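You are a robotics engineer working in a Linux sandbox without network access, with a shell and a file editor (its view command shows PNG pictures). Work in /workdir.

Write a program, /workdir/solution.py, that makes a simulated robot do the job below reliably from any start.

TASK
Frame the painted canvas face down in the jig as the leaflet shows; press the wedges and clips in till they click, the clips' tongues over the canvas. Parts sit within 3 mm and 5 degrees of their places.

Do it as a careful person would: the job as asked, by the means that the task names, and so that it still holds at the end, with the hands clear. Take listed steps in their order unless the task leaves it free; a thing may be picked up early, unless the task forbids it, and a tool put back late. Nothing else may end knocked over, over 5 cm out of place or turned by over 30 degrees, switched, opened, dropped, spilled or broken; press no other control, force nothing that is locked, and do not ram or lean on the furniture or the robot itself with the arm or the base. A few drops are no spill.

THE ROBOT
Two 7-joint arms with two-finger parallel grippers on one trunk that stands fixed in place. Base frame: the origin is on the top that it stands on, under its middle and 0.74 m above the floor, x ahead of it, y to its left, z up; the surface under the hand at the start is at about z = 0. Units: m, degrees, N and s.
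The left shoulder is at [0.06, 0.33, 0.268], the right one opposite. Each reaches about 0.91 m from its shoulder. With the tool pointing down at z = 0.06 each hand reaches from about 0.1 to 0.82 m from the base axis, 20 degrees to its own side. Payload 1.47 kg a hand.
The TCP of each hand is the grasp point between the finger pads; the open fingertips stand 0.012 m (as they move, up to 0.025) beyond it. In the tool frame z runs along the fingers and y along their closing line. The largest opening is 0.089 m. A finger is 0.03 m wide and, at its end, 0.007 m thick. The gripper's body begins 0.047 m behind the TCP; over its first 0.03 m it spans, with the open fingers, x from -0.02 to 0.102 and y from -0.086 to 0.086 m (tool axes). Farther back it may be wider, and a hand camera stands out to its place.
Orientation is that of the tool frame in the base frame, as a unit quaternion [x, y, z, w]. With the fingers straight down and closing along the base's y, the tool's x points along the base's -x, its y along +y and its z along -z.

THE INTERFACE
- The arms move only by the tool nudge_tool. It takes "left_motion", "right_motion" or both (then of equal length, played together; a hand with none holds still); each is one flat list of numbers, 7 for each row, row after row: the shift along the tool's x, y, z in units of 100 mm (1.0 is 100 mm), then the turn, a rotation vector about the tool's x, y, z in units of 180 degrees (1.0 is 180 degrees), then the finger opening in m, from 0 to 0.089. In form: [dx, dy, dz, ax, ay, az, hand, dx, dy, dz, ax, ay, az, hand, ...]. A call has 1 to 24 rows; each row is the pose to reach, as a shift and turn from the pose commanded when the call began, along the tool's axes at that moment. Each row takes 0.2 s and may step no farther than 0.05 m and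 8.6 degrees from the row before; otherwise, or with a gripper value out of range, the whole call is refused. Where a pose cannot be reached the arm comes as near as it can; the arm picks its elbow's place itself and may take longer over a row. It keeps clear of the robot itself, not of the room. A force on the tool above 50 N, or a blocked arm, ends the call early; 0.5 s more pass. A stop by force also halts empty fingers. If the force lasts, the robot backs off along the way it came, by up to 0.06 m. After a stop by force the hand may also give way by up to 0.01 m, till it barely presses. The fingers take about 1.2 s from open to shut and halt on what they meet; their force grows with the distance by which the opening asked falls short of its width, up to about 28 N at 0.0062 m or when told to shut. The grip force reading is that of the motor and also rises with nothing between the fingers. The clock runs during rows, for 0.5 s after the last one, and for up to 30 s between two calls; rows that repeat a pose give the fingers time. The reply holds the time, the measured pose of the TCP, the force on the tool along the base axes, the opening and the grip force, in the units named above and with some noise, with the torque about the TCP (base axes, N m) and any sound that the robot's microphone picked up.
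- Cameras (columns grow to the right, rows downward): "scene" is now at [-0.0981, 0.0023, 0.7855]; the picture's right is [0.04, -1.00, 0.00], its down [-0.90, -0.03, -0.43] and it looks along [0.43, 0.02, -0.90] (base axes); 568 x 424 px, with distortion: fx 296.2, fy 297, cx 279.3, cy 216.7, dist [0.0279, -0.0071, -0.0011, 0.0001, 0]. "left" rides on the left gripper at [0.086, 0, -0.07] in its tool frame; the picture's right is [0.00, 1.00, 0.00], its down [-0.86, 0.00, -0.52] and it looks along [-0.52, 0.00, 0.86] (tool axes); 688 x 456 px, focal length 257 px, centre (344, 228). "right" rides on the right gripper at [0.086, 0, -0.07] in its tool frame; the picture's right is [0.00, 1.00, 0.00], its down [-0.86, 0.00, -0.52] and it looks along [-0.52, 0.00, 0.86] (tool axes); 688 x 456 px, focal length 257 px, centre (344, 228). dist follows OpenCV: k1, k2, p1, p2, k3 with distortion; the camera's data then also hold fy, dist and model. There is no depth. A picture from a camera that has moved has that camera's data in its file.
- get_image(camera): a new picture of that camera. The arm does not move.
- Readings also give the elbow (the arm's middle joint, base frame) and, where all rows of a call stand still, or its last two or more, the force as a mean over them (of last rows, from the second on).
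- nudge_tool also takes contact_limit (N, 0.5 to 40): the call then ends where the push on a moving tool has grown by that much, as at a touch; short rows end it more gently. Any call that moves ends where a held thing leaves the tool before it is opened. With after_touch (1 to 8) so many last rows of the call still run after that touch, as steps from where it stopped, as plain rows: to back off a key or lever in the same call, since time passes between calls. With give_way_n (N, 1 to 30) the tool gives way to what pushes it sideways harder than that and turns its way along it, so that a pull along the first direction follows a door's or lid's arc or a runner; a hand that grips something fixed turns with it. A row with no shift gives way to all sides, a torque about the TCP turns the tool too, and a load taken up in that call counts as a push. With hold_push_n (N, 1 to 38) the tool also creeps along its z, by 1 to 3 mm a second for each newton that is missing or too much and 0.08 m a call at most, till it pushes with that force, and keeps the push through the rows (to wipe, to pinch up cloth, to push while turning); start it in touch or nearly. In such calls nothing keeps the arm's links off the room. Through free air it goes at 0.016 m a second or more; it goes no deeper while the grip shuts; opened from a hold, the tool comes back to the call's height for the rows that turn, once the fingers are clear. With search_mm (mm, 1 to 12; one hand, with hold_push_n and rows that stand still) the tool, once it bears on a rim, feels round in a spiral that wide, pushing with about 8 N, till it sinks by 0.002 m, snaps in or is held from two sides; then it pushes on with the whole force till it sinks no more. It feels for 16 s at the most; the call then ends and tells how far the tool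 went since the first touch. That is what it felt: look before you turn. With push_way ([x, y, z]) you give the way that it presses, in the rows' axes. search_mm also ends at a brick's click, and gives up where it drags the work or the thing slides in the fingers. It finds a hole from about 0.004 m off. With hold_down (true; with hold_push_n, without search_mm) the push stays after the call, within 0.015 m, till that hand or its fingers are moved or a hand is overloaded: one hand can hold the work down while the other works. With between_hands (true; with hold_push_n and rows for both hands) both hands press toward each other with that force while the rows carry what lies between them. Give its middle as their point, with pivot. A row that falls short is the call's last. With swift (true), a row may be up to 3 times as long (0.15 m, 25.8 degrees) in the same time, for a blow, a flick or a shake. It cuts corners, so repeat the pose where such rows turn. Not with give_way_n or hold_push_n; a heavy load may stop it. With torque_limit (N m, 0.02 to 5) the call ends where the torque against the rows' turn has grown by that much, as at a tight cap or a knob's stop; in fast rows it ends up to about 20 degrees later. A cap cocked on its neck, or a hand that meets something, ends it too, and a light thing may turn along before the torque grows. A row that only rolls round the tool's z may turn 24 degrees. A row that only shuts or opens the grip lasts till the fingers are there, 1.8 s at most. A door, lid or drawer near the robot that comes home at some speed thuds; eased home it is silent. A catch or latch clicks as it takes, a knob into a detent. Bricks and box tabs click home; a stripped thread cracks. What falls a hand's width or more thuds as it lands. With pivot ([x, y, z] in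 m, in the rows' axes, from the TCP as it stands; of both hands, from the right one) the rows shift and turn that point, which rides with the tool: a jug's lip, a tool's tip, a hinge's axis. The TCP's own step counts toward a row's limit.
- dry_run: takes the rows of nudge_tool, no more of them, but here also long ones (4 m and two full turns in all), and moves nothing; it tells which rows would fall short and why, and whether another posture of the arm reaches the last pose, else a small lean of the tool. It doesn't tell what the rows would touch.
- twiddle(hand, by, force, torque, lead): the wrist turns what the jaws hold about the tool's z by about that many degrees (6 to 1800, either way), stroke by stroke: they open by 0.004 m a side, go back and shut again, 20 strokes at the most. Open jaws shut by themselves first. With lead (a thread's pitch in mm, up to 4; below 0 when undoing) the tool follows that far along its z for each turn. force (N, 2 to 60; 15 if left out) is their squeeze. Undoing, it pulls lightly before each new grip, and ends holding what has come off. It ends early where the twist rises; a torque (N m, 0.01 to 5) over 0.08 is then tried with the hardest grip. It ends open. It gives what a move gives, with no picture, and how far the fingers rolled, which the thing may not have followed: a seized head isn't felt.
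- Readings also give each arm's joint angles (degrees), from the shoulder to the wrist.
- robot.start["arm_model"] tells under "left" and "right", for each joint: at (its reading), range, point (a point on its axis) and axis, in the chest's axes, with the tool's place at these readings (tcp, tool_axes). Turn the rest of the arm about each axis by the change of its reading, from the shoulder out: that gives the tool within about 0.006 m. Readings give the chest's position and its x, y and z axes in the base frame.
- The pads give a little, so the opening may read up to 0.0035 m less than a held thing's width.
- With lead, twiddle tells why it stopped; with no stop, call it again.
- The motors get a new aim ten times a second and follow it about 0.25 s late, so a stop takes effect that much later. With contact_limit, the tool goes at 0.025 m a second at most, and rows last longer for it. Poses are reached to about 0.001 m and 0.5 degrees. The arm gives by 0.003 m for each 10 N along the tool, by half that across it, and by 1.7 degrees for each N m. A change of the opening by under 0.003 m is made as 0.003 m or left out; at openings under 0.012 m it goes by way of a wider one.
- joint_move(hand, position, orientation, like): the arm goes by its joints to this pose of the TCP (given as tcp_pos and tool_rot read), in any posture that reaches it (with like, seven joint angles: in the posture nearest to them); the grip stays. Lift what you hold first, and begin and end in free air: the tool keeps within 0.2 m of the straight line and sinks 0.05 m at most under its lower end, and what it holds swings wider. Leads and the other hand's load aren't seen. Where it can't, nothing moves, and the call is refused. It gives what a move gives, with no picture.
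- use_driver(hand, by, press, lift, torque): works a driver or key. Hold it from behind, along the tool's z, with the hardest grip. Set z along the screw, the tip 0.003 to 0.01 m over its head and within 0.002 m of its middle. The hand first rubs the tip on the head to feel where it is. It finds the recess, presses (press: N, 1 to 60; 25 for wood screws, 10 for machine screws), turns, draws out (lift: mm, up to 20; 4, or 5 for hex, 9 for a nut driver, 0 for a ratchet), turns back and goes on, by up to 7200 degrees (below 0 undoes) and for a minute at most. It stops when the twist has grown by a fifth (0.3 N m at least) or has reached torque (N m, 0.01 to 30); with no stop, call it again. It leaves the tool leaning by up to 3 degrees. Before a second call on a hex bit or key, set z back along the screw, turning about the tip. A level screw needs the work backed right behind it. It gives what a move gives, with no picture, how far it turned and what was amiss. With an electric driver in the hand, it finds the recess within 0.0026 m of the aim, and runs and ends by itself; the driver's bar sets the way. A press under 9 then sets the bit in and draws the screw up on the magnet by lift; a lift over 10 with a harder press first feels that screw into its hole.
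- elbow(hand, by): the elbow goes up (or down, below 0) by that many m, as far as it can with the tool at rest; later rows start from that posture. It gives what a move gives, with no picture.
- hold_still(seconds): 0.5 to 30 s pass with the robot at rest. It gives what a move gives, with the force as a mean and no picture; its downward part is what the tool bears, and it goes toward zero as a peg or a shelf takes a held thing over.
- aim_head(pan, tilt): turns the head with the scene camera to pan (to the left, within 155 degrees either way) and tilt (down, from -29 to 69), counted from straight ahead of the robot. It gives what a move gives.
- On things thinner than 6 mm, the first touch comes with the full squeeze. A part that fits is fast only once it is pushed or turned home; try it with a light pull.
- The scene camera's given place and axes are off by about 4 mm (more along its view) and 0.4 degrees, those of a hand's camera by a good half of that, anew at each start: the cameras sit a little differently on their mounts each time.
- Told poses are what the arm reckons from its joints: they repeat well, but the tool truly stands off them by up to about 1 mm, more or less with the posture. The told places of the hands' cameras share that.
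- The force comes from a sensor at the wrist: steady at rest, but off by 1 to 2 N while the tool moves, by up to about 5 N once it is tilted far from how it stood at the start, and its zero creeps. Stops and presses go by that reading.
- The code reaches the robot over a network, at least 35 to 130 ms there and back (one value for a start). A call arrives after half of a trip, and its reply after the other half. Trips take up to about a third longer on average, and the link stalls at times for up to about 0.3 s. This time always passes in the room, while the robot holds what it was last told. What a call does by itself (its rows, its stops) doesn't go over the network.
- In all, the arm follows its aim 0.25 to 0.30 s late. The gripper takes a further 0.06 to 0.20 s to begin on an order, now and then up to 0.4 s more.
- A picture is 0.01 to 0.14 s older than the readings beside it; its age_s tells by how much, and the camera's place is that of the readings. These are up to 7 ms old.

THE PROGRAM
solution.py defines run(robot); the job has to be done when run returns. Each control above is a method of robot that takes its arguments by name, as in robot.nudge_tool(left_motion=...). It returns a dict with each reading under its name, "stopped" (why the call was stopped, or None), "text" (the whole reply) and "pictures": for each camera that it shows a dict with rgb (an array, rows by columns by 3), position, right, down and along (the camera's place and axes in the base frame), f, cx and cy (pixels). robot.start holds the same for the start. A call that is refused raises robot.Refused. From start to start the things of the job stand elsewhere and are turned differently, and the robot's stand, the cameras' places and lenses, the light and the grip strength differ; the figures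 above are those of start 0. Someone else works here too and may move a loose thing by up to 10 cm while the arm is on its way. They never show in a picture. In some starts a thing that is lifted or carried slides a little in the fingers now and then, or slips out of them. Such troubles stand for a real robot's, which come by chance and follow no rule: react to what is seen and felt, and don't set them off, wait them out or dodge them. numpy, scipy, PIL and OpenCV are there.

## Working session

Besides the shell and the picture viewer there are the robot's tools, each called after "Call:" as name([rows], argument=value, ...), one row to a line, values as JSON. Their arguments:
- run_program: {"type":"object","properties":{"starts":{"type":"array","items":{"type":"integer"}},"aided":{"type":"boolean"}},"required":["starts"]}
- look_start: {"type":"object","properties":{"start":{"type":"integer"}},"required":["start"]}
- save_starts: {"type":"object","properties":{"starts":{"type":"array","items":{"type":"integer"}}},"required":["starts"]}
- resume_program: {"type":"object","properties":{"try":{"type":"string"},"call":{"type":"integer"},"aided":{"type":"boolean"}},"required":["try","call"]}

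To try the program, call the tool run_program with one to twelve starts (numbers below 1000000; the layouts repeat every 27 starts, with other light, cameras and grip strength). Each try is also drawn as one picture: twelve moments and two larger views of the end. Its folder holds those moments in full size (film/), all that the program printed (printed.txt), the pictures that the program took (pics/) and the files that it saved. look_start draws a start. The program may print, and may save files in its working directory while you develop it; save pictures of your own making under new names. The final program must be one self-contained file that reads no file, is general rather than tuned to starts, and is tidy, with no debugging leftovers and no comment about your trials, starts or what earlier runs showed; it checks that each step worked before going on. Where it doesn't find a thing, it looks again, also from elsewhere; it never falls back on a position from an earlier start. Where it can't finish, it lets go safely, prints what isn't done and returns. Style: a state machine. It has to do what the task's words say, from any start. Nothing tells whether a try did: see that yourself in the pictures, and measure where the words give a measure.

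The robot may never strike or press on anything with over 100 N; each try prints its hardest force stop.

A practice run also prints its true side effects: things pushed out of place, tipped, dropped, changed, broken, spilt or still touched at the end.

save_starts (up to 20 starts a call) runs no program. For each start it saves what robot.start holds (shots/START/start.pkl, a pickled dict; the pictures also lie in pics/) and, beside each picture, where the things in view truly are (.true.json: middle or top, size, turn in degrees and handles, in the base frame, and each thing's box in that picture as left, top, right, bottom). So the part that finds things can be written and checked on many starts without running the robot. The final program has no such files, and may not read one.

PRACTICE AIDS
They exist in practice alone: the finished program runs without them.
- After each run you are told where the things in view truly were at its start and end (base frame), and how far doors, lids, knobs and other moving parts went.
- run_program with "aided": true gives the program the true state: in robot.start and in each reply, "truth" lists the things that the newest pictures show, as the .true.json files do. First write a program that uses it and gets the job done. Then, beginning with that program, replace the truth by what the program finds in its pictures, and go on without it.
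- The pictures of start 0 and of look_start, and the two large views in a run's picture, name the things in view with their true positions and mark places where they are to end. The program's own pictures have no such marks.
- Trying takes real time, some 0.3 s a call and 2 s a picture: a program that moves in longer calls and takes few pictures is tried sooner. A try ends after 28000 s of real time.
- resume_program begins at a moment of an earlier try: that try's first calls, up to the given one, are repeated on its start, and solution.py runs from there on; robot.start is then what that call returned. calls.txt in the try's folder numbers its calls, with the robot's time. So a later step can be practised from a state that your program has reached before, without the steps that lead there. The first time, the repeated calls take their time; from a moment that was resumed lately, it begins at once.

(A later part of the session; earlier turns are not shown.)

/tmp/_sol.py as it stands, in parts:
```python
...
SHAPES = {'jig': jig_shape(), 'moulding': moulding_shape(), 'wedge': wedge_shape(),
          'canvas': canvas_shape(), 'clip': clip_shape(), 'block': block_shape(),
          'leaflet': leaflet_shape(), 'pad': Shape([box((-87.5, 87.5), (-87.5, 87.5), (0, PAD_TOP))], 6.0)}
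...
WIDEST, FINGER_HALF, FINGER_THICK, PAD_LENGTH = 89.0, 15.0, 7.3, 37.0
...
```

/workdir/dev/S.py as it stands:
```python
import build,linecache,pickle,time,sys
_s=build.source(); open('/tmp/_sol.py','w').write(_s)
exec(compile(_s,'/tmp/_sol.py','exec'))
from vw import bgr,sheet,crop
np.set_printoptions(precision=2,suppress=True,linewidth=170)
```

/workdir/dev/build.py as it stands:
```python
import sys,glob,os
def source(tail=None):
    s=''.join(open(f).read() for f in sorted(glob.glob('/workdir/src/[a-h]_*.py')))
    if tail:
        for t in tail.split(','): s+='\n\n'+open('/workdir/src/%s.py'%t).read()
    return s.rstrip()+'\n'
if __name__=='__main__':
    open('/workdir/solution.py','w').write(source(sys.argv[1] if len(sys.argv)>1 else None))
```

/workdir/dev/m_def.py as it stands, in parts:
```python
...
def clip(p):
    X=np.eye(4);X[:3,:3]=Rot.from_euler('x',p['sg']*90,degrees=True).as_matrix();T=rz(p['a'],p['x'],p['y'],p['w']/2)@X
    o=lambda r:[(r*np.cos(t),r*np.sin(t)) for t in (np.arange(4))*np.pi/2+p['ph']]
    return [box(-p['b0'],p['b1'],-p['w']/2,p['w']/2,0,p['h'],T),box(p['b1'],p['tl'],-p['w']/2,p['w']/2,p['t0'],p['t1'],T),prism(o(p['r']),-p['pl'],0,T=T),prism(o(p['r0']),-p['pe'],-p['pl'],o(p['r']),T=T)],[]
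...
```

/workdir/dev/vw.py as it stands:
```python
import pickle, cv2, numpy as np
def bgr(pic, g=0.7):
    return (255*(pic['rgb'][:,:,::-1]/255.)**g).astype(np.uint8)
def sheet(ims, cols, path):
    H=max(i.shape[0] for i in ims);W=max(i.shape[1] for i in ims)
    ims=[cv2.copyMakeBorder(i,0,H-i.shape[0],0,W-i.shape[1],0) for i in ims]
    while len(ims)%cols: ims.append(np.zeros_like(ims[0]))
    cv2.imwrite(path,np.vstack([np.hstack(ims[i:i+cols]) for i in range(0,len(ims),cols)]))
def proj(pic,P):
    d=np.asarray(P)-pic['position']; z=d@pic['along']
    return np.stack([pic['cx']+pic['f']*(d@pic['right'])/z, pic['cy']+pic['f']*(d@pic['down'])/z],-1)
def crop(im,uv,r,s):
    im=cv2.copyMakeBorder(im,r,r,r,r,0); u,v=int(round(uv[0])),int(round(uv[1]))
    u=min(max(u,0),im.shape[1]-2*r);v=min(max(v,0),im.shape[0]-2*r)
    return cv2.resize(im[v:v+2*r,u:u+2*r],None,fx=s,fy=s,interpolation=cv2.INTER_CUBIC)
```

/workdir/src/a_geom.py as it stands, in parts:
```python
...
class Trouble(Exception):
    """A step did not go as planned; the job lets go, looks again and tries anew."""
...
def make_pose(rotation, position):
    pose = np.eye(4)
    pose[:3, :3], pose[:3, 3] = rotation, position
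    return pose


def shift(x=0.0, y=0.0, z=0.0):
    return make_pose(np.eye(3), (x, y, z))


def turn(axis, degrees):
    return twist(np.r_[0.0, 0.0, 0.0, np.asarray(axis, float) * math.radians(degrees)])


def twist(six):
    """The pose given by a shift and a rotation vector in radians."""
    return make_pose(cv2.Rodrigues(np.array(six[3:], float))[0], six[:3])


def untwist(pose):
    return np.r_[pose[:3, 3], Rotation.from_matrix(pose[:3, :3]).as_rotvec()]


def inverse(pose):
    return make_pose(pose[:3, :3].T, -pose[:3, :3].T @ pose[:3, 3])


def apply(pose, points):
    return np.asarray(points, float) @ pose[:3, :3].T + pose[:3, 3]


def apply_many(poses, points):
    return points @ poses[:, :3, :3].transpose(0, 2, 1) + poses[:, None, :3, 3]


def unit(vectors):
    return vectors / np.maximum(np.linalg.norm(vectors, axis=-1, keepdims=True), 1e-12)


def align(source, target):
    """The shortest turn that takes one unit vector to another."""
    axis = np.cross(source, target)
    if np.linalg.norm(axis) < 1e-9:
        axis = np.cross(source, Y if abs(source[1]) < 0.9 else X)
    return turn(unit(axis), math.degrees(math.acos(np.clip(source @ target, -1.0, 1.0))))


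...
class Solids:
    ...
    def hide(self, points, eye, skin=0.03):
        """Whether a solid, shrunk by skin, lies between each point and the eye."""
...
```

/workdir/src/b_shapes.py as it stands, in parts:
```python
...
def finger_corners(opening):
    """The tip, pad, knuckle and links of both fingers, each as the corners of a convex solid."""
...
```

View /workdir/pics/m1.png

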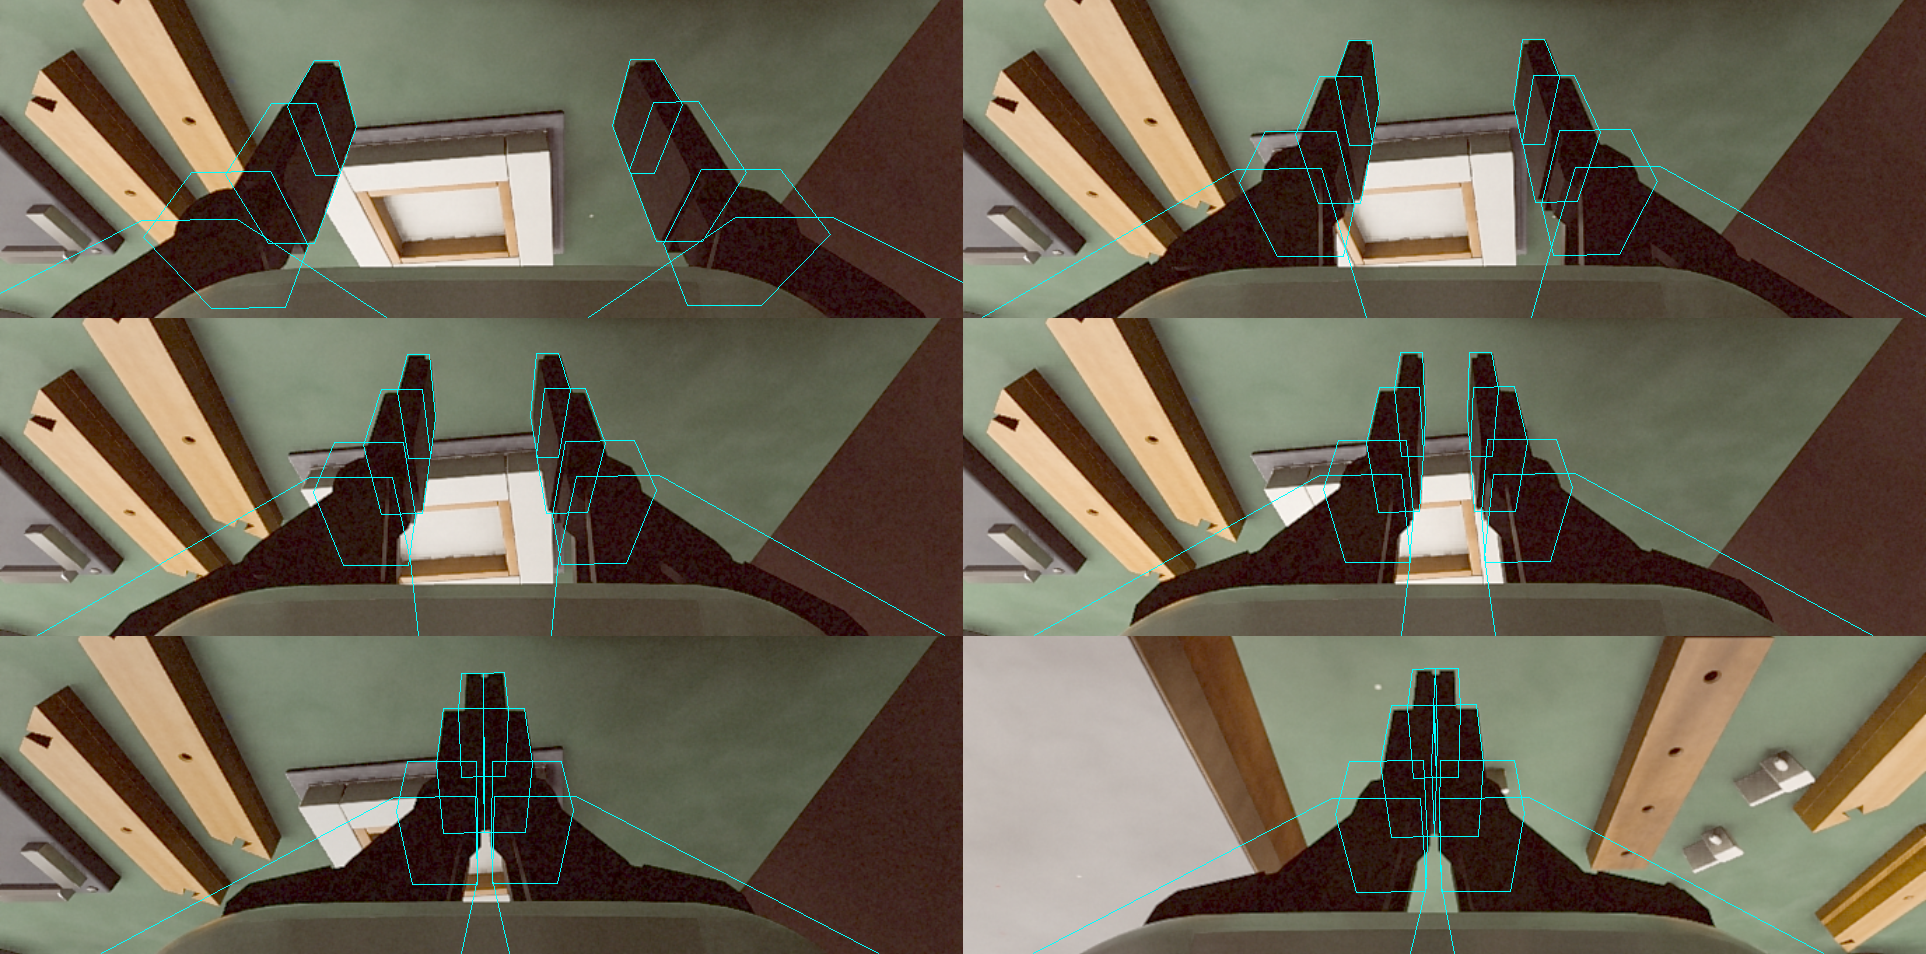

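```bash
cd /workdir/src && cat > c_vision.py <<'EOF'
# ------------------------------------------------------------------ pictures and edge fitting

BODY_ROW = 408      # the gripper's body fills the picture from about this row down


def camera_pose(picture):
    axes = np.c_[picture['right'], picture['down'], picture['along']]
    return make_pose(Rotation.from_matrix(axes).as_matrix(), 1000 * np.asarray(picture['position']))


def sample_image(image, pixels):
    """Bilinear samples of an image at a two-dimensional array of (column, row) pairs."""
    return cv2.remap(image, pixels.astype(np.float32), None, cv2.INTER_LINEAR,
                     borderMode=cv2.BORDER_REPLICATE)


class View:
    """One picture of a hand camera, with the place from which it was taken."""

    def __init__(self, arm, picture, opening):
        self.arm, self.told = arm, camera_pose(picture)
        self.tool = self.told @ inverse(arm.mount)
        self.focal, self.centre = picture['f'], np.array([picture['cx'], picture['cy']]) - 0.5
        self.rgb = picture['rgb']
        self.size = self.rgb.shape[:2]
        self.soft = cv2.GaussianBlur(np.sqrt(self.rgb.astype(np.float32) + 4), (0, 0), 0.6)
        self.grain = float(np.median(np.linalg.norm(np.diff(self.soft[:BODY_ROW:3], axis=1), axis=2)))
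        self.opening = opening
        self.mask_hand()

    @property
    def camera(self):
        return self.told @ self.arm.correction

    @property
    def eye(self):
        return self.camera[:3, 3]

    def mask_hand(self):
        """Mark the pixels that show neither the hand nor the picture's border."""
        hand = self.silhouette(finger_corners(self.opening), self.tool, self.arm.slack)
        hand[BODY_ROW:], hand[:3], hand[:, :3], hand[:, -3:] = True, True, True, True
        self.free = ~hand

    def project(self, points):
        """The pixels of these points and their depths."""
        local = apply(inverse(self.camera), points)
        return self.centre + self.focal * local[..., :2] / np.maximum(local[..., 2:], 5.0), local[..., 2]

    def ground(self, pixel, height):
        """The point at this height that a pixel shows."""
        ray = self.camera[:3, :3] @ np.r_[(np.asarray(pixel) - self.centre) / self.focal, 1.0]
        return self.eye + ray * (height - self.eye[2]) / min(ray[2], -0.05)

    def at(self, image, pixels):
        """The nearest values of a picture-sized array."""
        column, row = np.moveaxis(np.rint(pixels).astype(int), -1, 0)
        return image[row.clip(0, self.size[0] - 1), column.clip(0, self.size[1] - 1)]

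    def shows(self, points, screens=()):
        """Whether these points are in the picture, with neither the hand nor a screen before them."""
        pixels, depth = self.project(points)
        shown = (depth > 20) & self.at(self.free, pixels)
        for solids in screens:
            shown[shown] = ~solids.hide(points[shown], self.eye)
        return shown

    def silhouette(self, corner_sets, pose, grow=0):
        """The pixels that these solids cover, widened by grow pixels."""
        mask = np.zeros(self.size, np.uint8)
        for corners in corner_sets:
            pixels, depth = self.project(apply(pose, corners))
            if depth.max() > 20:
                outline = cv2.convexHull(np.rint(pixels * 16).astype(np.int32))
                cv2.fillConvexPoly(mask, outline, 1, shift=4)
        return cv2.dilate(mask, np.ones((2 * grow + 1,) * 2, np.uint8)) > 0

    def find_edges(self, pixels, normals, reach):
        """The offset along each normal to the most likely edge within reach, and that edge's weight."""
        offsets = np.arange(-reach - 1, reach + 1.01, 0.5)
        across = pixels[:, None] + offsets[:, None] * normals[:, None]
        along = normals[:, None, ::-1] * (-1.5, 1.5)
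        profile = sum(sample_image(self.soft, across + k * along) for k in (-1, 0, 1)) / 3
        slope = np.linalg.norm(profile[:, 2:] - profile[:, :-2], axis=2)
        offsets, middle = offsets[2:-2], slope[:, 1:-1]
        peaks = (middle >= slope[:, :-2]) & (middle > slope[:, 2:])
        liking = peaks * np.sqrt(np.maximum(middle - self.grain, 0)) * np.exp(-(offsets / reach) ** 2)
        best, rows = liking.argmax(axis=1), np.arange(len(pixels))
        before, peak, after = (slope[rows, best + k] for k in range(3))
        fine = np.clip((before - after) / np.minimum(before - 2 * peak + after, -1e-6), -1, 1)
        weight = np.clip((peak - 1.5 * self.grain - 0.05) / 0.7, 0, 1) * (liking.max(axis=1) > 0)
        return offsets[best] + 0.25 * fine, weight


@dataclass
class Edges:
    """Model edge points matched in one picture; gains are pixels across the edge for each mm."""
    points: np.ndarray
    gains: np.ndarray
    offsets: np.ndarray
    weights: np.ndarray

    def jacobian(self, frame):
        """How the edges move in the picture when the model shifts and turns in this frame."""
        moments = np.cross(self.points - frame[:3, 3], self.gains)
        return np.c_[self.gains @ frame[:3, :3], moments @ frame[:3, :3]]


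def match_edges(view, shape, pose, reach, screens=()):
    camera, points = view.camera, apply(pose, shape.points)
    facing = (shape.sides * (apply(inverse(pose), camera[:3, 3]) - shape.points)).sum(axis=2) > 0
    used = ~shape.rounded | (facing[0] != facing[1])
    used[used] = view.shows(points[used], [shape.solids.moved(pose), *screens])
    points, tangents = points[used], shape.tangents[used] @ pose[:3, :3].T
    if not len(points):
        return Edges(points, points, np.zeros(0), np.zeros(0))
    pixels, depth = view.project(points)
    along = view.project(points + 0.1 * tangents)[0] - pixels
    normals = unit(along)[:, ::-1] * (-1, 1)
    gains = np.c_[normals * view.focal, -(normals * (pixels - view.centre)).sum(axis=1)] / depth[:, None]
    offsets, weights = view.find_edges(pixels, normals, reach)
    foreshortening = np.linalg.norm(along, axis=1) * depth / (0.1 * view.focal)
    return Edges(points, gains @ camera[:3, :3].T, offsets, weights * np.minimum(foreshortening, 1))


def robust_step(jacobian, offsets, weights, spread, moved, scale):
    """A least-squares step that ignores stray edges and keeps to a prior with the given spread."""
    prior, step = (0.7 / spread) ** 2, np.zeros(len(spread))
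    for widening in (3, 1.5, 1, 1):
        trust = weights / (1 + ((offsets - jacobian @ step) / (widening * scale)) ** 2) ** 2
        step = np.linalg.solve(jacobian.T @ (jacobian * trust[:, None]) + np.diag(prior),
                               jacobian.T @ (trust * offsets) - prior * moved)
    return step


def spread_of(shifts, turns):
    return np.maximum(np.r_[shifts, np.radians(turns)], 1e-6)


LYING = spread_of((10, 10, 0), (0, 0, 15))
TUMBLED = spread_of((10, 10, 5), (10, 10, 15))


def fit_pose(shape, pose, views, spread=LYING, reaches=(5, 4, 3, 2, 2), screens=(), axes=np.eye(3)):
    """Move a model onto its edges in the pictures; spread is its freedom along and about the axes."""
    moved = np.zeros(6)
    for reach in reaches:
        frame = make_pose(axes, apply(pose, shape.middle))
        found = [match_edges(view, shape, pose, reach, screens) for view in views]
        step = robust_step(np.concatenate([edges.jacobian(frame) for edges in found]),
                           np.concatenate([edges.offsets for edges in found]),
                           np.concatenate([edges.weights for edges in found]), spread, moved, reach / 3)
        pose, moved = frame @ twist(step) @ inverse(frame) @ pose, moved + step
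    return pose


def calibrate(arm, jig_pose, views):
    """Find how a hand camera truly sits on its mount from pictures of the jig; gives the jig's pose."""
    spread = np.r_[LYING, spread_of((3, 3, 4), (0.4, 0.4, 0.4))]
    moved = np.zeros(12)
    for reach in (10, 8, 6, 4, 3, 2, 2):
        frame = shift(*jig_pose[:3, 3])
        found = [match_edges(view, SHAPES['jig'], jig_pose, reach) for view in views]
        jacobian = np.concatenate([np.c_[edges.jacobian(frame), -edges.jacobian(view.camera)]
                                   for edges, view in zip(found, views)])
        step = robust_step(jacobian, np.concatenate([edges.offsets for edges in found]),
                           np.concatenate([edges.weights for edges in found]), spread, moved, reach / 3)
        jig_pose, moved = frame @ twist(step[:6]) @ inverse(frame) @ jig_pose, moved + step
        arm.correction = arm.correction @ twist(step[6:])
    return jig_pose


EOF
cat > d_arm.py <<'EOF'
# ------------------------------------------------------------------ the arms

SWIVELS = np.radians([0, 30, -30, 60, -60, 90, -90])
LINK_RADII = np.array([85, 65, 65, 75, 62, 60, 58, 56, 54, 54, 48, 48, 48], float)
HAND_BALLS, HAND_RADII = np.array([(32.0, 0, -100), (0, 0, -20)]), np.array([90.0, 60.0])
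DOWNWARD = turn(Y, 180)


class Arm:
    """One arm: its kinematics, its latest readings and the calls that move it."""

    def __init__(self, robot, name):
        self.robot, self.name = robot, name
        start = robot.start
        model, chest = start['arm_model'][name], np.array(start['chest position'])
        self.zero, self.limits = np.radians(model['at']), np.radians(model['range'])
        self.pivots, self.axes = 1000 * (model['point'] + chest), unit(np.array(model['axis']))
        self.crosses = np.cross(np.eye(3), self.axes[:, None])
        self.zero_pose = make_pose(Rotation.from_matrix(np.transpose(model['tool_axes'])).as_matrix(),
                                   1000 * (model['tcp'] + chest))
        self.base, self.sense = self.pivots[0] * (1, 1, 0), np.sign(self.axes[0, 2])
        self.side = np.sign(self.base[1])
        self.note(start)
        self.asked = min(self.width, WIDEST)
        self.mount = inverse(self.pose) @ camera_pose(start['pictures'][name])
        self.correction, self.slack = np.eye(4), 14

    def note(self, reply):
        self.reply = reply
        self.pose = make_pose(Rotation.from_quat(reply[self.name + '_tool_rot']).as_matrix(),
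                              1000 * np.array(reply[self.name + '_tcp_pos']))
        self.joints = np.radians(reply[self.name + '_joint angles'])
        self.width = 1000 * reply[self.name + '_grip_width']
        self.force = np.array(reply[self.name + '_ft_force'])
        return reply

    def forward(self, joints):
        """The tool poses, joint pivots and joint axes for rows of joint angles in radians."""
        poses = np.tile(np.eye(4), (len(joints), 1, 1))
        rotation, offset = poses[:, :3, :3], poses[:, :3, 3]
        pivots, axes = [], []
        for angle, pivot, axis, cross in zip((joints - self.zero).T, self.pivots, self.axes, self.crosses):
            pivots.append(rotation @ pivot + offset)
            axes.append(rotation @ axis)
            angle = angle[:, None, None]
            rotation[:] = rotation @ (np.eye(3) + np.sin(angle) * cross + (1 - np.cos(angle)) * (cross @ cross))
            offset[:] = pivots[-1] - rotation @ pivot
        return poses @ self.zero_pose, np.stack(pivots, axis=1), np.stack(axes, axis=1)

    def solve(self, goals, seeds):
        """Joint angles near the seeds, with the third joint kept, and whether each reaches its goal."""
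        joints, moving = np.array(seeds, float), [0, 1, 3, 4, 5, 6]
        for _ in range(25):
            poses, pivots, axes = self.forward(joints)
            twists = np.cross(poses[:, :3, :3], goals[..., :3, :3], axis=-2).sum(axis=2) / 2
            error = np.c_[goals[..., :3, 3] - poses[:, :3, 3], 300 * twists]
            if np.abs(error).max() < 0.05:
                break
            rows = np.concatenate([np.cross(axes, poses[:, None, :3, 3] - pivots), 300 * axes], 2)[:, moving]
            step = np.linalg.solve(rows @ rows.transpose(0, 2, 1) + 30 * np.eye(6), rows @ error[..., None])[..., 0]
            joints[:, moving] += step / np.maximum(1, np.abs(step).max(axis=1, keepdims=True) / 0.5)
        facing = (poses[:, :3, :3] * goals[..., :3, :3]).sum(axis=(1, 2)) > 2
        return joints, facing & (np.abs(error).max(axis=1) < 0.5)

    def comfortable(self, joints):
        """Whether postures keep off the joint limits, the stretched elbow and the straight wrist."""
        margin = np.minimum(joints - self.limits[:, 0], self.limits[:, 1] - joints).min(axis=-1)
        return (margin > math.radians(5)) & (joints[..., 3] > 0.6) & (np.abs(joints[..., 5]) > 0.25)

    def postures(self, goal):
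        """The comfortable postures that put the tool at the goal, the upright elbow first."""
        wrist = apply(goal, (0, 0, -250)) - self.base
        upright = align(goal[:3, 2], -Z) @ goal
        bearing, heading = math.atan2(wrist[1], wrist[0]), math.atan2(-upright[0, 1], upright[1, 1])
        seeds = [(self.sense * bearing - 0.8 * swivel, 0, swivel, 2.2, 0, 0.9,
                  self.sense * (bearing - heading) + np.pi) for swivel in SWIVELS]
        joints, reached = self.solve(goal, seeds)
        joints = (joints + np.pi) % (2 * np.pi) - np.pi
        return joints[reached & self.comfortable(joints)]

    def balls(self, joints):
        """The tool poses, and the centres of balls that cover the links and then the hand."""
        poses, pivots, axes = self.forward(joints)
        shoulder, elbow, wrist = pivots[:, 1], pivots[:, 3], pivots[:, 4]
        back = axes[:, 4] * np.sign(((elbow - wrist) * axes[:, 4]).sum(axis=1, keepdims=True))
        centres = ([shoulder + share * (elbow - shoulder) for share in (0, 0.35, 0.7, 1)]
                   + [wrist + length * back for length in (320, 240, 160, 80)]
                   + [wrist + side * axes[:, 5] for side in (-35, 35)])
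        in_tool = np.r_[[(0, 0, -270), (0, 0, -225), (0, 0, -180)], HAND_BALLS]
        return poses, np.concatenate([np.stack(centres, axis=1), apply_many(poses, in_tool)], axis=1)

    def glide(self, *goals, step=20.0, rest=1, **options):
        """Move the tool in straight lines through the goals, in one call."""
        start, marks = inverse(self.pose), [np.zeros(6)]
        for goal in goals:
            first, last = marks[-1], untwist(start @ goal)
            count = max(np.linalg.norm((last - first)[:3]) / step, np.linalg.norm((last - first)[3:]) / 0.13, 1)
            count = min(math.ceil(count), (24 - rest) // len(goals))
            marks += [first + (last - first) * (k + 1) / count for k in range(count)]
        rows = [np.r_[mark[:3] / 100, mark[3:] / np.pi, self.asked / 1000] for mark in marks[1:] + marks[-1:] * rest]
        return self._call(self.robot.nudge_tool, **{self.name + '_motion': np.ravel(rows).tolist()}, **options)

    def swing(self, joints, pose):
        """Go by the joints to a posture, which puts the tool at this pose."""
        return self._call(self.robot.joint_move, hand=self.name, position=(pose[:3, 3] / 1000).tolist(),
                          orientation=Rotation.from_matrix(pose[:3, :3]).as_quat().tolist(),
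                          like=np.degrees(joints).tolist())

    def grip(self, opening):
        self.asked = float(np.clip(opening, 0, WIDEST))
        return self.glide(self.pose, rest=0)

    def look(self):
        view = View(self, self.robot.get_image(camera=self.name)['pictures'][self.name], self.width)
        self.pose = view.tool
        return view

    def _call(self, control, **arguments):
        try:
            return self.note(control(**arguments))
        except self.robot.Refused as refusal:
            raise Trouble(f'the {self.name} arm refused a move: {refusal}') from refusal


EOF
cat > /workdir/src/t_survey.py <<'EOF'
import pickle, time
def run(robot):
    arms = {n: Arm(robot, n) for n in ('left', 'right')}
    log = []
    def snap(a, tag):
        r = robot.get_image(camera=a.name)
        log.append(dict(tag=tag, hand=a.name, pic=r['pictures'][a.name], width=a.width, truth=r.get('truth'), reply={k: v for k, v in a.reply.items() if k not in ('pictures', 'truth')}))
        v = View(a, r['pictures'][a.name], a.width)
        print(tag, a.name, 'settle', np.round(untwist(inverse(a.pose) @ v.tool) * [1, 1, 1, 57.3, 57.3, 57.3], 2))
    def go(a, pose):
        q = a.postures(pose)
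        if not len(q):
            print('unreachable', a.name, pose[:3, 3]); return False
        q = q[0]
        n = int(np.ceil(np.linalg.norm(pose[:3, 3] - a.pose[:3, 3]) / 600))
        try:
            t0 = a.reply['t']; q0 = a.joints
            r = a.swing(q, pose)
            print(a.name, 'dt', round(r['t'] - t0, 1), 'dq', np.degrees(np.abs(q - q0).max()).round(), 'q', np.degrees(q).round(), 'err', np.degrees(a.joints - q).round(1), np.round(a.pose[:3, 3] - pose[:3, 3], 1), r['stopped'])
        except Trouble as e:
            print('REFUSED', e); return False
        return True
    def park(a):
        return go(a, shift(200, a.side * 660, 330) @ turn(Z, 180 + a.side * 65) @ DOWNWARD)
    def eye(a, x, y, z, yaw):
        cam = shift(x, y, z) @ turn(Z, yaw) @ make_pose(np.c_[Y, X, -Z], (0, 0, 0))
        return cam @ inverse(a.mount)
    L, R = arms['left'], arms['right']
    for a in (L, R):
        a.grip(0)
    park(L)
    for a in (R, L):
        s = a.side
        for tag, (x, y, z, yaw) in enumerate(((330, s * 60, 420, -s * 90), (330, s * 330, 420, s * 90), (330, s * 560, 420, -s * 90))):
            if go(a, eye(a, x, y, z, yaw)): snap(a, tag)
        park(a)
    pickle.dump(dict(log=log, start={k: v for k, v in robot.start.items()}), open('log.pkl', 'wb'))
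EOF
cd /workdir/dev; time python3 -c "
from S import *
class Rb: pass
rb=Rb(); rb.start=pickle.load(open('/workdir/shots/1/start.pkl','rb'))
for n in ('left','right'):
    a=Arm(rb,n); s=a.side
    print(a.forward(a.joints[None])[0][0]-a.pose, a.mount)
    def eye(a, x, y, z, yaw):
        cam = shift(x, y, z) @ turn(Z, yaw) @ make_pose(np.c_[Y, X, -Z], (0, 0, 0))
        return cam @ inverse(a.mount)
    for p in [eye(a,*e) for e in ((330, s * 60, 420, -s * 90), (330, s * 330, 420, s * 90), (330, s * 560, 420, -s * 90))]+[shift(200, a.side * 660, 330) @ turn(Z, 180 + a.side * 65) @ DOWNWARD]:
        t=time.time();q=a.postures(p);print(p[:3,3],time.time()-t);print(np.degrees(q).round())
"
```

```text
[[-0.    0.   -0.   -0.22]
 [ 0.   -0.   -0.   -0.3 ]
 [ 0.   -0.   -0.    0.41]
 [ 0.    0.    0.    0.  ]] [[  0.    -0.86  -0.52  85.41]
 [  1.     0.     0.    -0.17]
 [ -0.    -0.52   0.86 -72.54]
 [  0.     0.     0.     1.  ]]
[329.95  24.3  313.78] 0.004813194274902344
[[ 59.   8.   0.  94. -16. 105. 148.]
 [ 31.   9.  30.  94. -19. 106. 151.]
 [ 86.   9. -30.  94. -13. 104. 145.]
 [  6.  14.  60.  93. -24. 109. 157.]
 [112.  14. -60.  94.  -8. 103. 140.]
 [-54. -36.  90.  94.  10. 103. 121.]
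 [126.  36. -90.  94.  10. 103. 121.]]
[330.05 365.7  313.78] 0.016406774520874023
[[ -32.  -32.    0.  134.   26.   94. -124.]
 [ -74.  -38.   30.  132.   38.  107. -140.]
 [   9.  -38.  -30.  136.   12.   87. -106.]]
[329.95 524.3  313.78] 0.0072574615478515625
[[-17. -40.   0. 144. -32.  70.  83.]
 [-57. -48.  30. 146.  -4.  61.  59.]
 [ 29. -48. -30. 141. -53.  90. 102.]]
[200. 660. 330.] 0.007123708724975586
[[ -67.  -23.    0.  123.    0.   80.   -2.]
 [-106.  -28.   30.  123.   14.   82.  -15.]
 [ -28.  -28.  -30.  123.  -14.   82.   11.]]
[[-0.   -0.    0.   -0.16]
 [-0.   -0.    0.    0.17]
 [-0.    0.    0.   -0.11]
 [ 0.    0.    0.    0.  ]] [[  0.    -0.86  -0.52  85.34]
 [  1.     0.     0.    -1.03]
 [ -0.    -0.52   0.86 -70.03]
 [  0.     0.     0.     1.  ]]
[329.25 -23.29 315.89] 0.0018851757049560547
[[ 59.   8.   0.  93. -16. 106. 148.]
 [ 32.   9.  30.  93. -19. 107. 152.]
 [ 86.   9. -30.  94. -13. 105. 145.]
 [  7.  14.  60.  93. -25. 109. 157.]
 [112.  14. -60.  94.  -8. 103. 140.]
 [-54. -37.  90.  94.  10. 104. 121.]
 [126.  37. -90.  94.  10. 104. 121.]]
[ 330.75 -366.71  315.89] 0.014035701751708984
[[ -32.  -31.    0.  133.   26.   95. -123.]
 [ -74.  -37.   30.  131.   37.  107. -140.]
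 [   9.  -38.  -30.  135.   12.   88. -106.]]
[ 329.25 -523.29  315.89] 0.01616692543029785
[[-16. -40.   0. 144. -32.  70.  83.]
 [-57. -49.  30. 145.  -4.  61.  58.]
 [ 30. -49. -30. 140. -53.  91. 102.]]
[ 200. -660.  330.] 0.017052412033081055
[[ -67.  -23.    0.  123.    0.   80.   -2.]
 [-106.  -28.   30.  123.   14.   82.  -15.]
 [ -28.  -28.  -30.  123.  -14.   82.   11.]]
real	0m1.685s
user	0m0.986s
sys	0m0.239s
```

```bash
cd /workdir/dev; python3 build.py t_survey
```

```text
(no output)
```

Call:
run_program(starts=[0,22], aided=true)

```text
start 0: the program ran to its end; ended at 45 s after 17 calls; force stops 0; side effects: none; picture: runs/006_start0/film.png
truly, at the start (base frame, m): 
truly, at the end (base frame, m): 
left dt 5.9 dq 155.0 q [-67. -23.   0. 123.   0.  80.  -2.] err [ 1.1  0.3 -0.9 -0.3 -0.3  0.2  0.5] [0.1 0.4 0.2] None
right dt 10.3 dq 288.0 q [ 59.   8.   0.  93. -16. 105. 148.] err [-2.4  0.2  2.6 -0.2 -0.2  0.1  0.2] [ 0.2  0.3 -0.4] None
0 right settle [ 0.27 -1.16 -0.18 -0.03 -0.03  0.1 ]
right dt 6.2 dq 272.0 q [ -32.  -32.    0.  134.   26.   95. -123.] err [-1.5  0.   1.   0.   0.4  0.4 -0.4] [-0.3 -0.1 -0.3] None
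1 right settle [ 1.24 -0.19  0.57  0.07  0.04  0.02]
right dt 4.9 dq 207.0 q [-17. -40.   0. 143. -32.  70.  83.] err [-1.3 -0.   1.   0.2  0.5 -0.5 -0.3] [-0.   0.3  0.1] None
2 right settle [-0.01 -1.41  0.33  0.06  0.    0.11]
right dt 2.5 dq 85.0 q [-67. -23.   0. 123.   0.  80.  -2.] err [ 1.1 -0.  -0.9  0.1 -0.3 -0.2  0.3] [ 0.1 -0.4 -0.2] None
left dt 23.7 dq 150.0 q [ 59.   8.   0.  94. -16. 105. 148.] err [-5.4  0.   6.  -0.  -0.7  0.2  0.7] [0.3 0.2 0.3] None
0 left settle [ 0.57  0.07  0.64  0.   -0.08  0.02]
left dt 6.5 dq 272.0 q [ -32.  -32.    0.  134.   26.   95. -124.] err [-1.9  0.   1.4 -0.   0.5  0.4 -0.6] [-0.  -0.1 -0.4] None
1 left settle [ 0.69 -0.17  0.43  0.04 -0.06  0.11]
left dt 4.9 dq 207.0 q [-17. -40.   0. 144. -32.  70.  83.] err [-1.3 -0.2  0.9  0.1  0.7 -0.6 -0.6] [ 0.1 -0.   0.3] None
2 left settle [ 1.01  0.32  0.76 -0.01 -0.12 -0.01]
left dt 2.5 dq 84.0 q [-67. -23.   0. 123.   0.  80.  -2.] err [ 1.1  0.2 -1.  -0.2 -0.3  0.1  0.3] [-0.5  0.8 -0.1] None

start 22: the program ran to its end; ended at 45 s after 17 calls; force stops 0; side effects: none; picture: runs/006_start22/film.png
truly, at the start (base frame, m): frame molding middle [0.28, 0.391, 0.009], turned -175.0 degrees; frame molding middle [0.292, 0.459, 0.009], turned 179.0 degrees; frame molding middle [0.238, -0.013, 0.009], turned -11.0 degrees; frame molding middle [0.468, -0.01, 0.009], turned 87.0 degrees; painted canvas middle [0.317, -0.239, 0.013], turned -102.0 degrees; corner wedge middle [0.481, 0.334, 0.008], turned -5.0 degrees; canvas clip middle [0.25, 0.73, 0.008], turned 99.0 degrees; corner wedge middle [0.145, 0.503, 0.008], turned -98.0 degrees; canvas clip middle [0.249, 0.522, 0.008], turned 166.0 degrees; corner wedge middle [0.066, 0.618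, 0.008], turned 63.0 degrees; canvas clip middle [0.484, 0.454, 0.008], turned 133.0 degrees; corner wedge middle [0.145, 0.449, 0.008], turned 97.0 degrees; canvas clip middle [0.502, 0.642, 0.008], turned 149.0 degrees; framing leaflet middle [0.611, 0.313, 0.133], turned -91.0 degrees; felt pad middle [0.317, -0.239, 0.002], turned -102.0 degrees; clip block middle [0.35, 0.62, 0.007], turned -90.0 degrees
truly, at the end (base frame, m): frame molding middle [0.28, 0.391, 0.009], turned -175.0 degrees; frame molding middle [0.292, 0.459, 0.009], turned 179.0 degrees; frame molding middle [0.238, -0.013, 0.009], turned -11.0 degrees; frame molding middle [0.468, -0.01, 0.009], turned 87.0 degrees; painted canvas middle [0.317, -0.239, 0.013], turned -102.0 degrees; corner wedge middle [0.481, 0.334, 0.008], turned -5.0 degrees; canvas clip middle [0.25, 0.73, 0.008], turned 99.0 degrees; corner wedge middle [0.145, 0.503, 0.008], turned -98.0 degrees; canvas clip middle [0.249, 0.522, 0.008], turned 166.0 degrees; corner wedge middle [0.066, 0.618, 0.008], turned 63.0 degrees; canvas clip middle [0.484, 0.454, 0.008], turned 133.0 degrees; corner wedge middle [0.145, 0.449, 0.008], turned 97.0 degrees; canvas clip middle [0.502, 0.642, 0.008], turned 149.0 degrees; clip block middle [0.35, 0.62, 0.007], turned -90.0 degrees
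left dt 4.8 dq 94.0 q [-67. -23.   0. 123.  -0.  80.  -2.] err [ 0.8 -0.2 -0.6  0.2 -0.3 -0.1  0. ] [ 0.  -0.6 -0.3] None
right dt 9.1 dq 287.0 q [ 59.   8.   0.  93. -16. 106. 148.] err [-4.3 -0.1  4.6  0.1 -0.2  0.1  0.2] [-0.1 -0.2  0.1] None
0 right settle [ 0.77  0.12  0.51 -0.03  0.09 -0.01]
right dt 6.3 dq 272.0 q [ -32.  -31.    0.  134.   26.   95. -124.] err [-1.7  0.1  1.2 -0.2  0.5  0.5 -0.4] [-0.2 -0.2 -0.1] None
1 right settle [ 0.06  1.25 -0.16 -0.12  0.05  0.01]
right dt 5.0 dq 207.0 q [-16. -40.   0. 143. -32.  70.  83.] err [-1.1  0.   0.7  0.   0.6 -0.3 -0.7] [ 0.  -0.2 -0.2] None
2 right settle [ 0.49 -0.07  0.45 -0.04  0.06  0.03]
right dt 2.7 dq 84.0 q [-67. -23.   0. 123.  -0.  80.  -2.] err [ 0.7 -0.2 -0.6  0.1 -0.3 -0.1  0.4] [-0.3  0.2 -0.2] None
left dt 24.2 dq 150.0 q [ 59.   8.   0.  94. -16. 105. 148.] err [-7.2  0.1  7.7  0.  -0.8  0.1  0.8] [ 0.5 -0.3 -0.1] None
0 left settle [ 0.71  0.43  0.12  0.04 -0.05  0.02]
left dt 6.4 dq 273.0 q [ -32.  -31.    0.  134.   26.   95. -124.] err [-1.7  0.   1.3 -0.1  0.4  0.4 -0.6] [-0.3  0.2 -0.1] None
1 left settle [ 1.11  0.25  0.44  0.05  0.13 -0.02]
left dt 5.0 dq 207.0 q [-17. -40.   0. 144. -32.  70.  83.] err [-1.2  0.1  0.8 -0.2  0.9 -0.1 -0.7] [-0.4 -0.2  0. ] None
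2 left settle [ 0.61  0.37 -0.06 -0.09  0.04 -0.07]
left dt 2.7 dq 84.0 q [-67. -23.   0. 123.  -0.  80.  -2.] err [ 0.5  0.1 -0.4 -0.2 -0.3  0.1  0.4] [0.2 0.7 0.5] None
```

```bash
ls /workdir/runs
```

```text
001_start0
004_start1
005_start1
006_start0
006_start22
```

```bash
cd /workdir/dev; python3 -c "
from S import *
L=pickle.load(open('/workdir/runs/005_start1/log.pkl','rb'))
for i,l in enumerate(L[:45]):
    h=l['hand'];tool=make_pose(Rotation.from_quat(l['last'][h+'_tool_rot']).as_matrix(),np.array(l['last'][h+'_tcp_pos'])*1000)
    M=inverse(tool)@camera_pose(l['pic']);print(i,h,M[:3,3],np.degrees(untwist(M)[3:]),l['pic']['age_s'])
ims=[]
for r in ('006_start0','006_start22'):
    D=pickle.load(open('/workdir/runs/%s/log.pkl'%r,'rb'))
    ims+=[bgr(l['pic']) for l in D['log']]
    print([len(l['truth']) if l['truth'] else None for l in D['log']], D['log'][0]['truth'])
sheet(ims,3,'/workdir/pics/m1.png')
" | cut -c1-400
```

```text
0 right [ 85.34  -0.83 -69.83] [-24.55 -24.37  87.51] 0.025
1 right [ 84.8    0.52 -70.22] [-24.28 -24.34  87.5 ] 0.046
2 right [ 86.2    0.67 -70.3 ] [-24.37 -24.38  87.45] 0.044
3 right [ 86.7   -0.7  -70.46] [-24.53 -24.44  87.41] 0.018
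4 right [ 86.6   -0.16 -70.13] [-24.47 -24.55  87.52] 0.028
5 right [ 85.94   0.77 -70.23] [-24.33 -24.45  87.54] 0.03
6 right [ 85.1    0.32 -70.18] [-24.47 -24.35  87.57] 0.044
7 right [ 85.26  -0.64 -70.07] [-24.51 -24.35  87.62] 0.042
8 right [ 85.17  -0.59 -70.04] [-24.34 -24.36  87.5 ] 0.031
9 right [ 85.09   0.35 -70.55] [-24.36 -24.37  87.59] 0.038
10 right [ 84.8    0.32 -69.91] [-24.37 -24.3   87.55] 0.047
11 right [ 86.34   0.82 -70.23] [-24.45 -24.45  87.5 ] 0.044
12 right [ 86.14   1.02 -69.83] [-24.39 -24.48  87.43] 0.046
13 right [ 85.1    0.93 -70.47] [-24.27 -24.34  87.61] 0.034
14 right [ 85.     0.44 -69.74] [-24.37 -24.41  87.53] 0.032
15 right [ 85.1    0.44 -70.14] [-24.36 -24.38  87.6 ] 0.037
16 right [ 84.7    0.84 -70.24] [-24.33 -24.36  87.57] 0.027
17 right [ 84.9    0.54 -70.18] [-24.26 -24.3   87.58] 0.028
18 right [ 86.6   -0.5  -69.92] [-24.49 -24.47  87.46] 0.028
19 right [ 86.24   0.72 -70.13] [-24.37 -24.41  87.49] 0.033
20 right [ 86.21   1.36 -69.77] [-24.4  -24.57  87.55] 0.032
21 right [ 86.5   -0.5  -69.98] [-24.42 -24.5   87.48] 0.026
22 right [ 85.14   0.68 -70.27] [-24.29 -24.32  87.51] 0.017
23 right [ 85.8   0.6 -69.9] [-24.3  -24.47  87.53] 0.034
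24 right [ 86.04   0.6  -69.73] [-24.38 -24.52  87.52] 0.025
25 right [ 86.24   0.6  -69.83] [-24.4  -24.45  87.51] 0.032
26 right [ 86.14   0.7  -70.33] [-24.37 -24.39  87.51] 0.018
27 right [ 86.24   0.74 -70.23] [-24.31 -24.45  87.49] 0.031
28 right [ 86.04   0.92 -70.13] [-24.3  -24.46  87.59] 0.021
29 right [ 86.38   0.72 -70.16] [-24.42 -24.5   87.56] 0.032
30 right [ 86.68   0.65 -70.15] [-24.43 -24.42  87.47] 0.035
31 left [ 85.69  -0.06 -71.96] [-24.44 -24.35  87.5 ] 0.033
32 left [ 85.21   0.1  -72.14] [-24.46 -24.39  87.51] 0.017
33 left [ 85.75   0.09 -72.03] [-24.36 -24.5   87.43] 0.035
34 left [ 85.29  -0.14 -72.26] [-24.28 -24.3   87.58] 0.019
35 left [ 85.5   -0.28 -72.14] [-24.4  -24.31  87.5 ] 0.033
36 left [ 85.84  -0.11 -71.93] [-24.33 -24.51  87.35] 0.037
37 left [ 85.8   -0.24 -72.26] [-24.45 -24.38  87.49] 0.045
38 left [ 85.51  -0.11 -72.44] [-24.42 -24.3   87.49] 0.026
39 left [ 85.7   -0.57 -72.4 ] [-24.49 -24.36  87.54] 0.02
40 left [ 85.45  -0.12 -72.1 ] [-24.52 -24.47  87.53] 0.038
41 left [ 85.52   0.51 -71.98] [-24.44 -24.6   87.53] 0.036
42 left [ 85.94   0.06 -72.13] [-24.36 -24.55  87.47] 0.029
43 left [ 85.32   0.07 -72.29] [-24.34 -24.32  87.49] 0.04
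44 left [ 85.04  -0.06 -72.13] [-24.33 -24.32  87.53] 0.045
[None, None, None, None, None, None] []
[15, 15, 15, 9, 14, 15] [{'name': 'frame molding', 'centre': [0.28, 0.391, 0.009], 'size': [0.214, 0.037, 0.017], 'yaw': -175.0, 'tilt': 0, 'foot_top_z': [0.0, 0.017]}, {'name': 'frame molding', 'centre': [0.292, 0.459, 0.009], 'size': [0.214, 0.037, 0.017], 'yaw': 179.0, 'tilt': 0, 'foot_top_z': [0.0, 0.017]}, {'name': 'frame molding', 'centre': [0.238, -0.013, 0.009], 'size': [0.214, 0.037, 0.01
```

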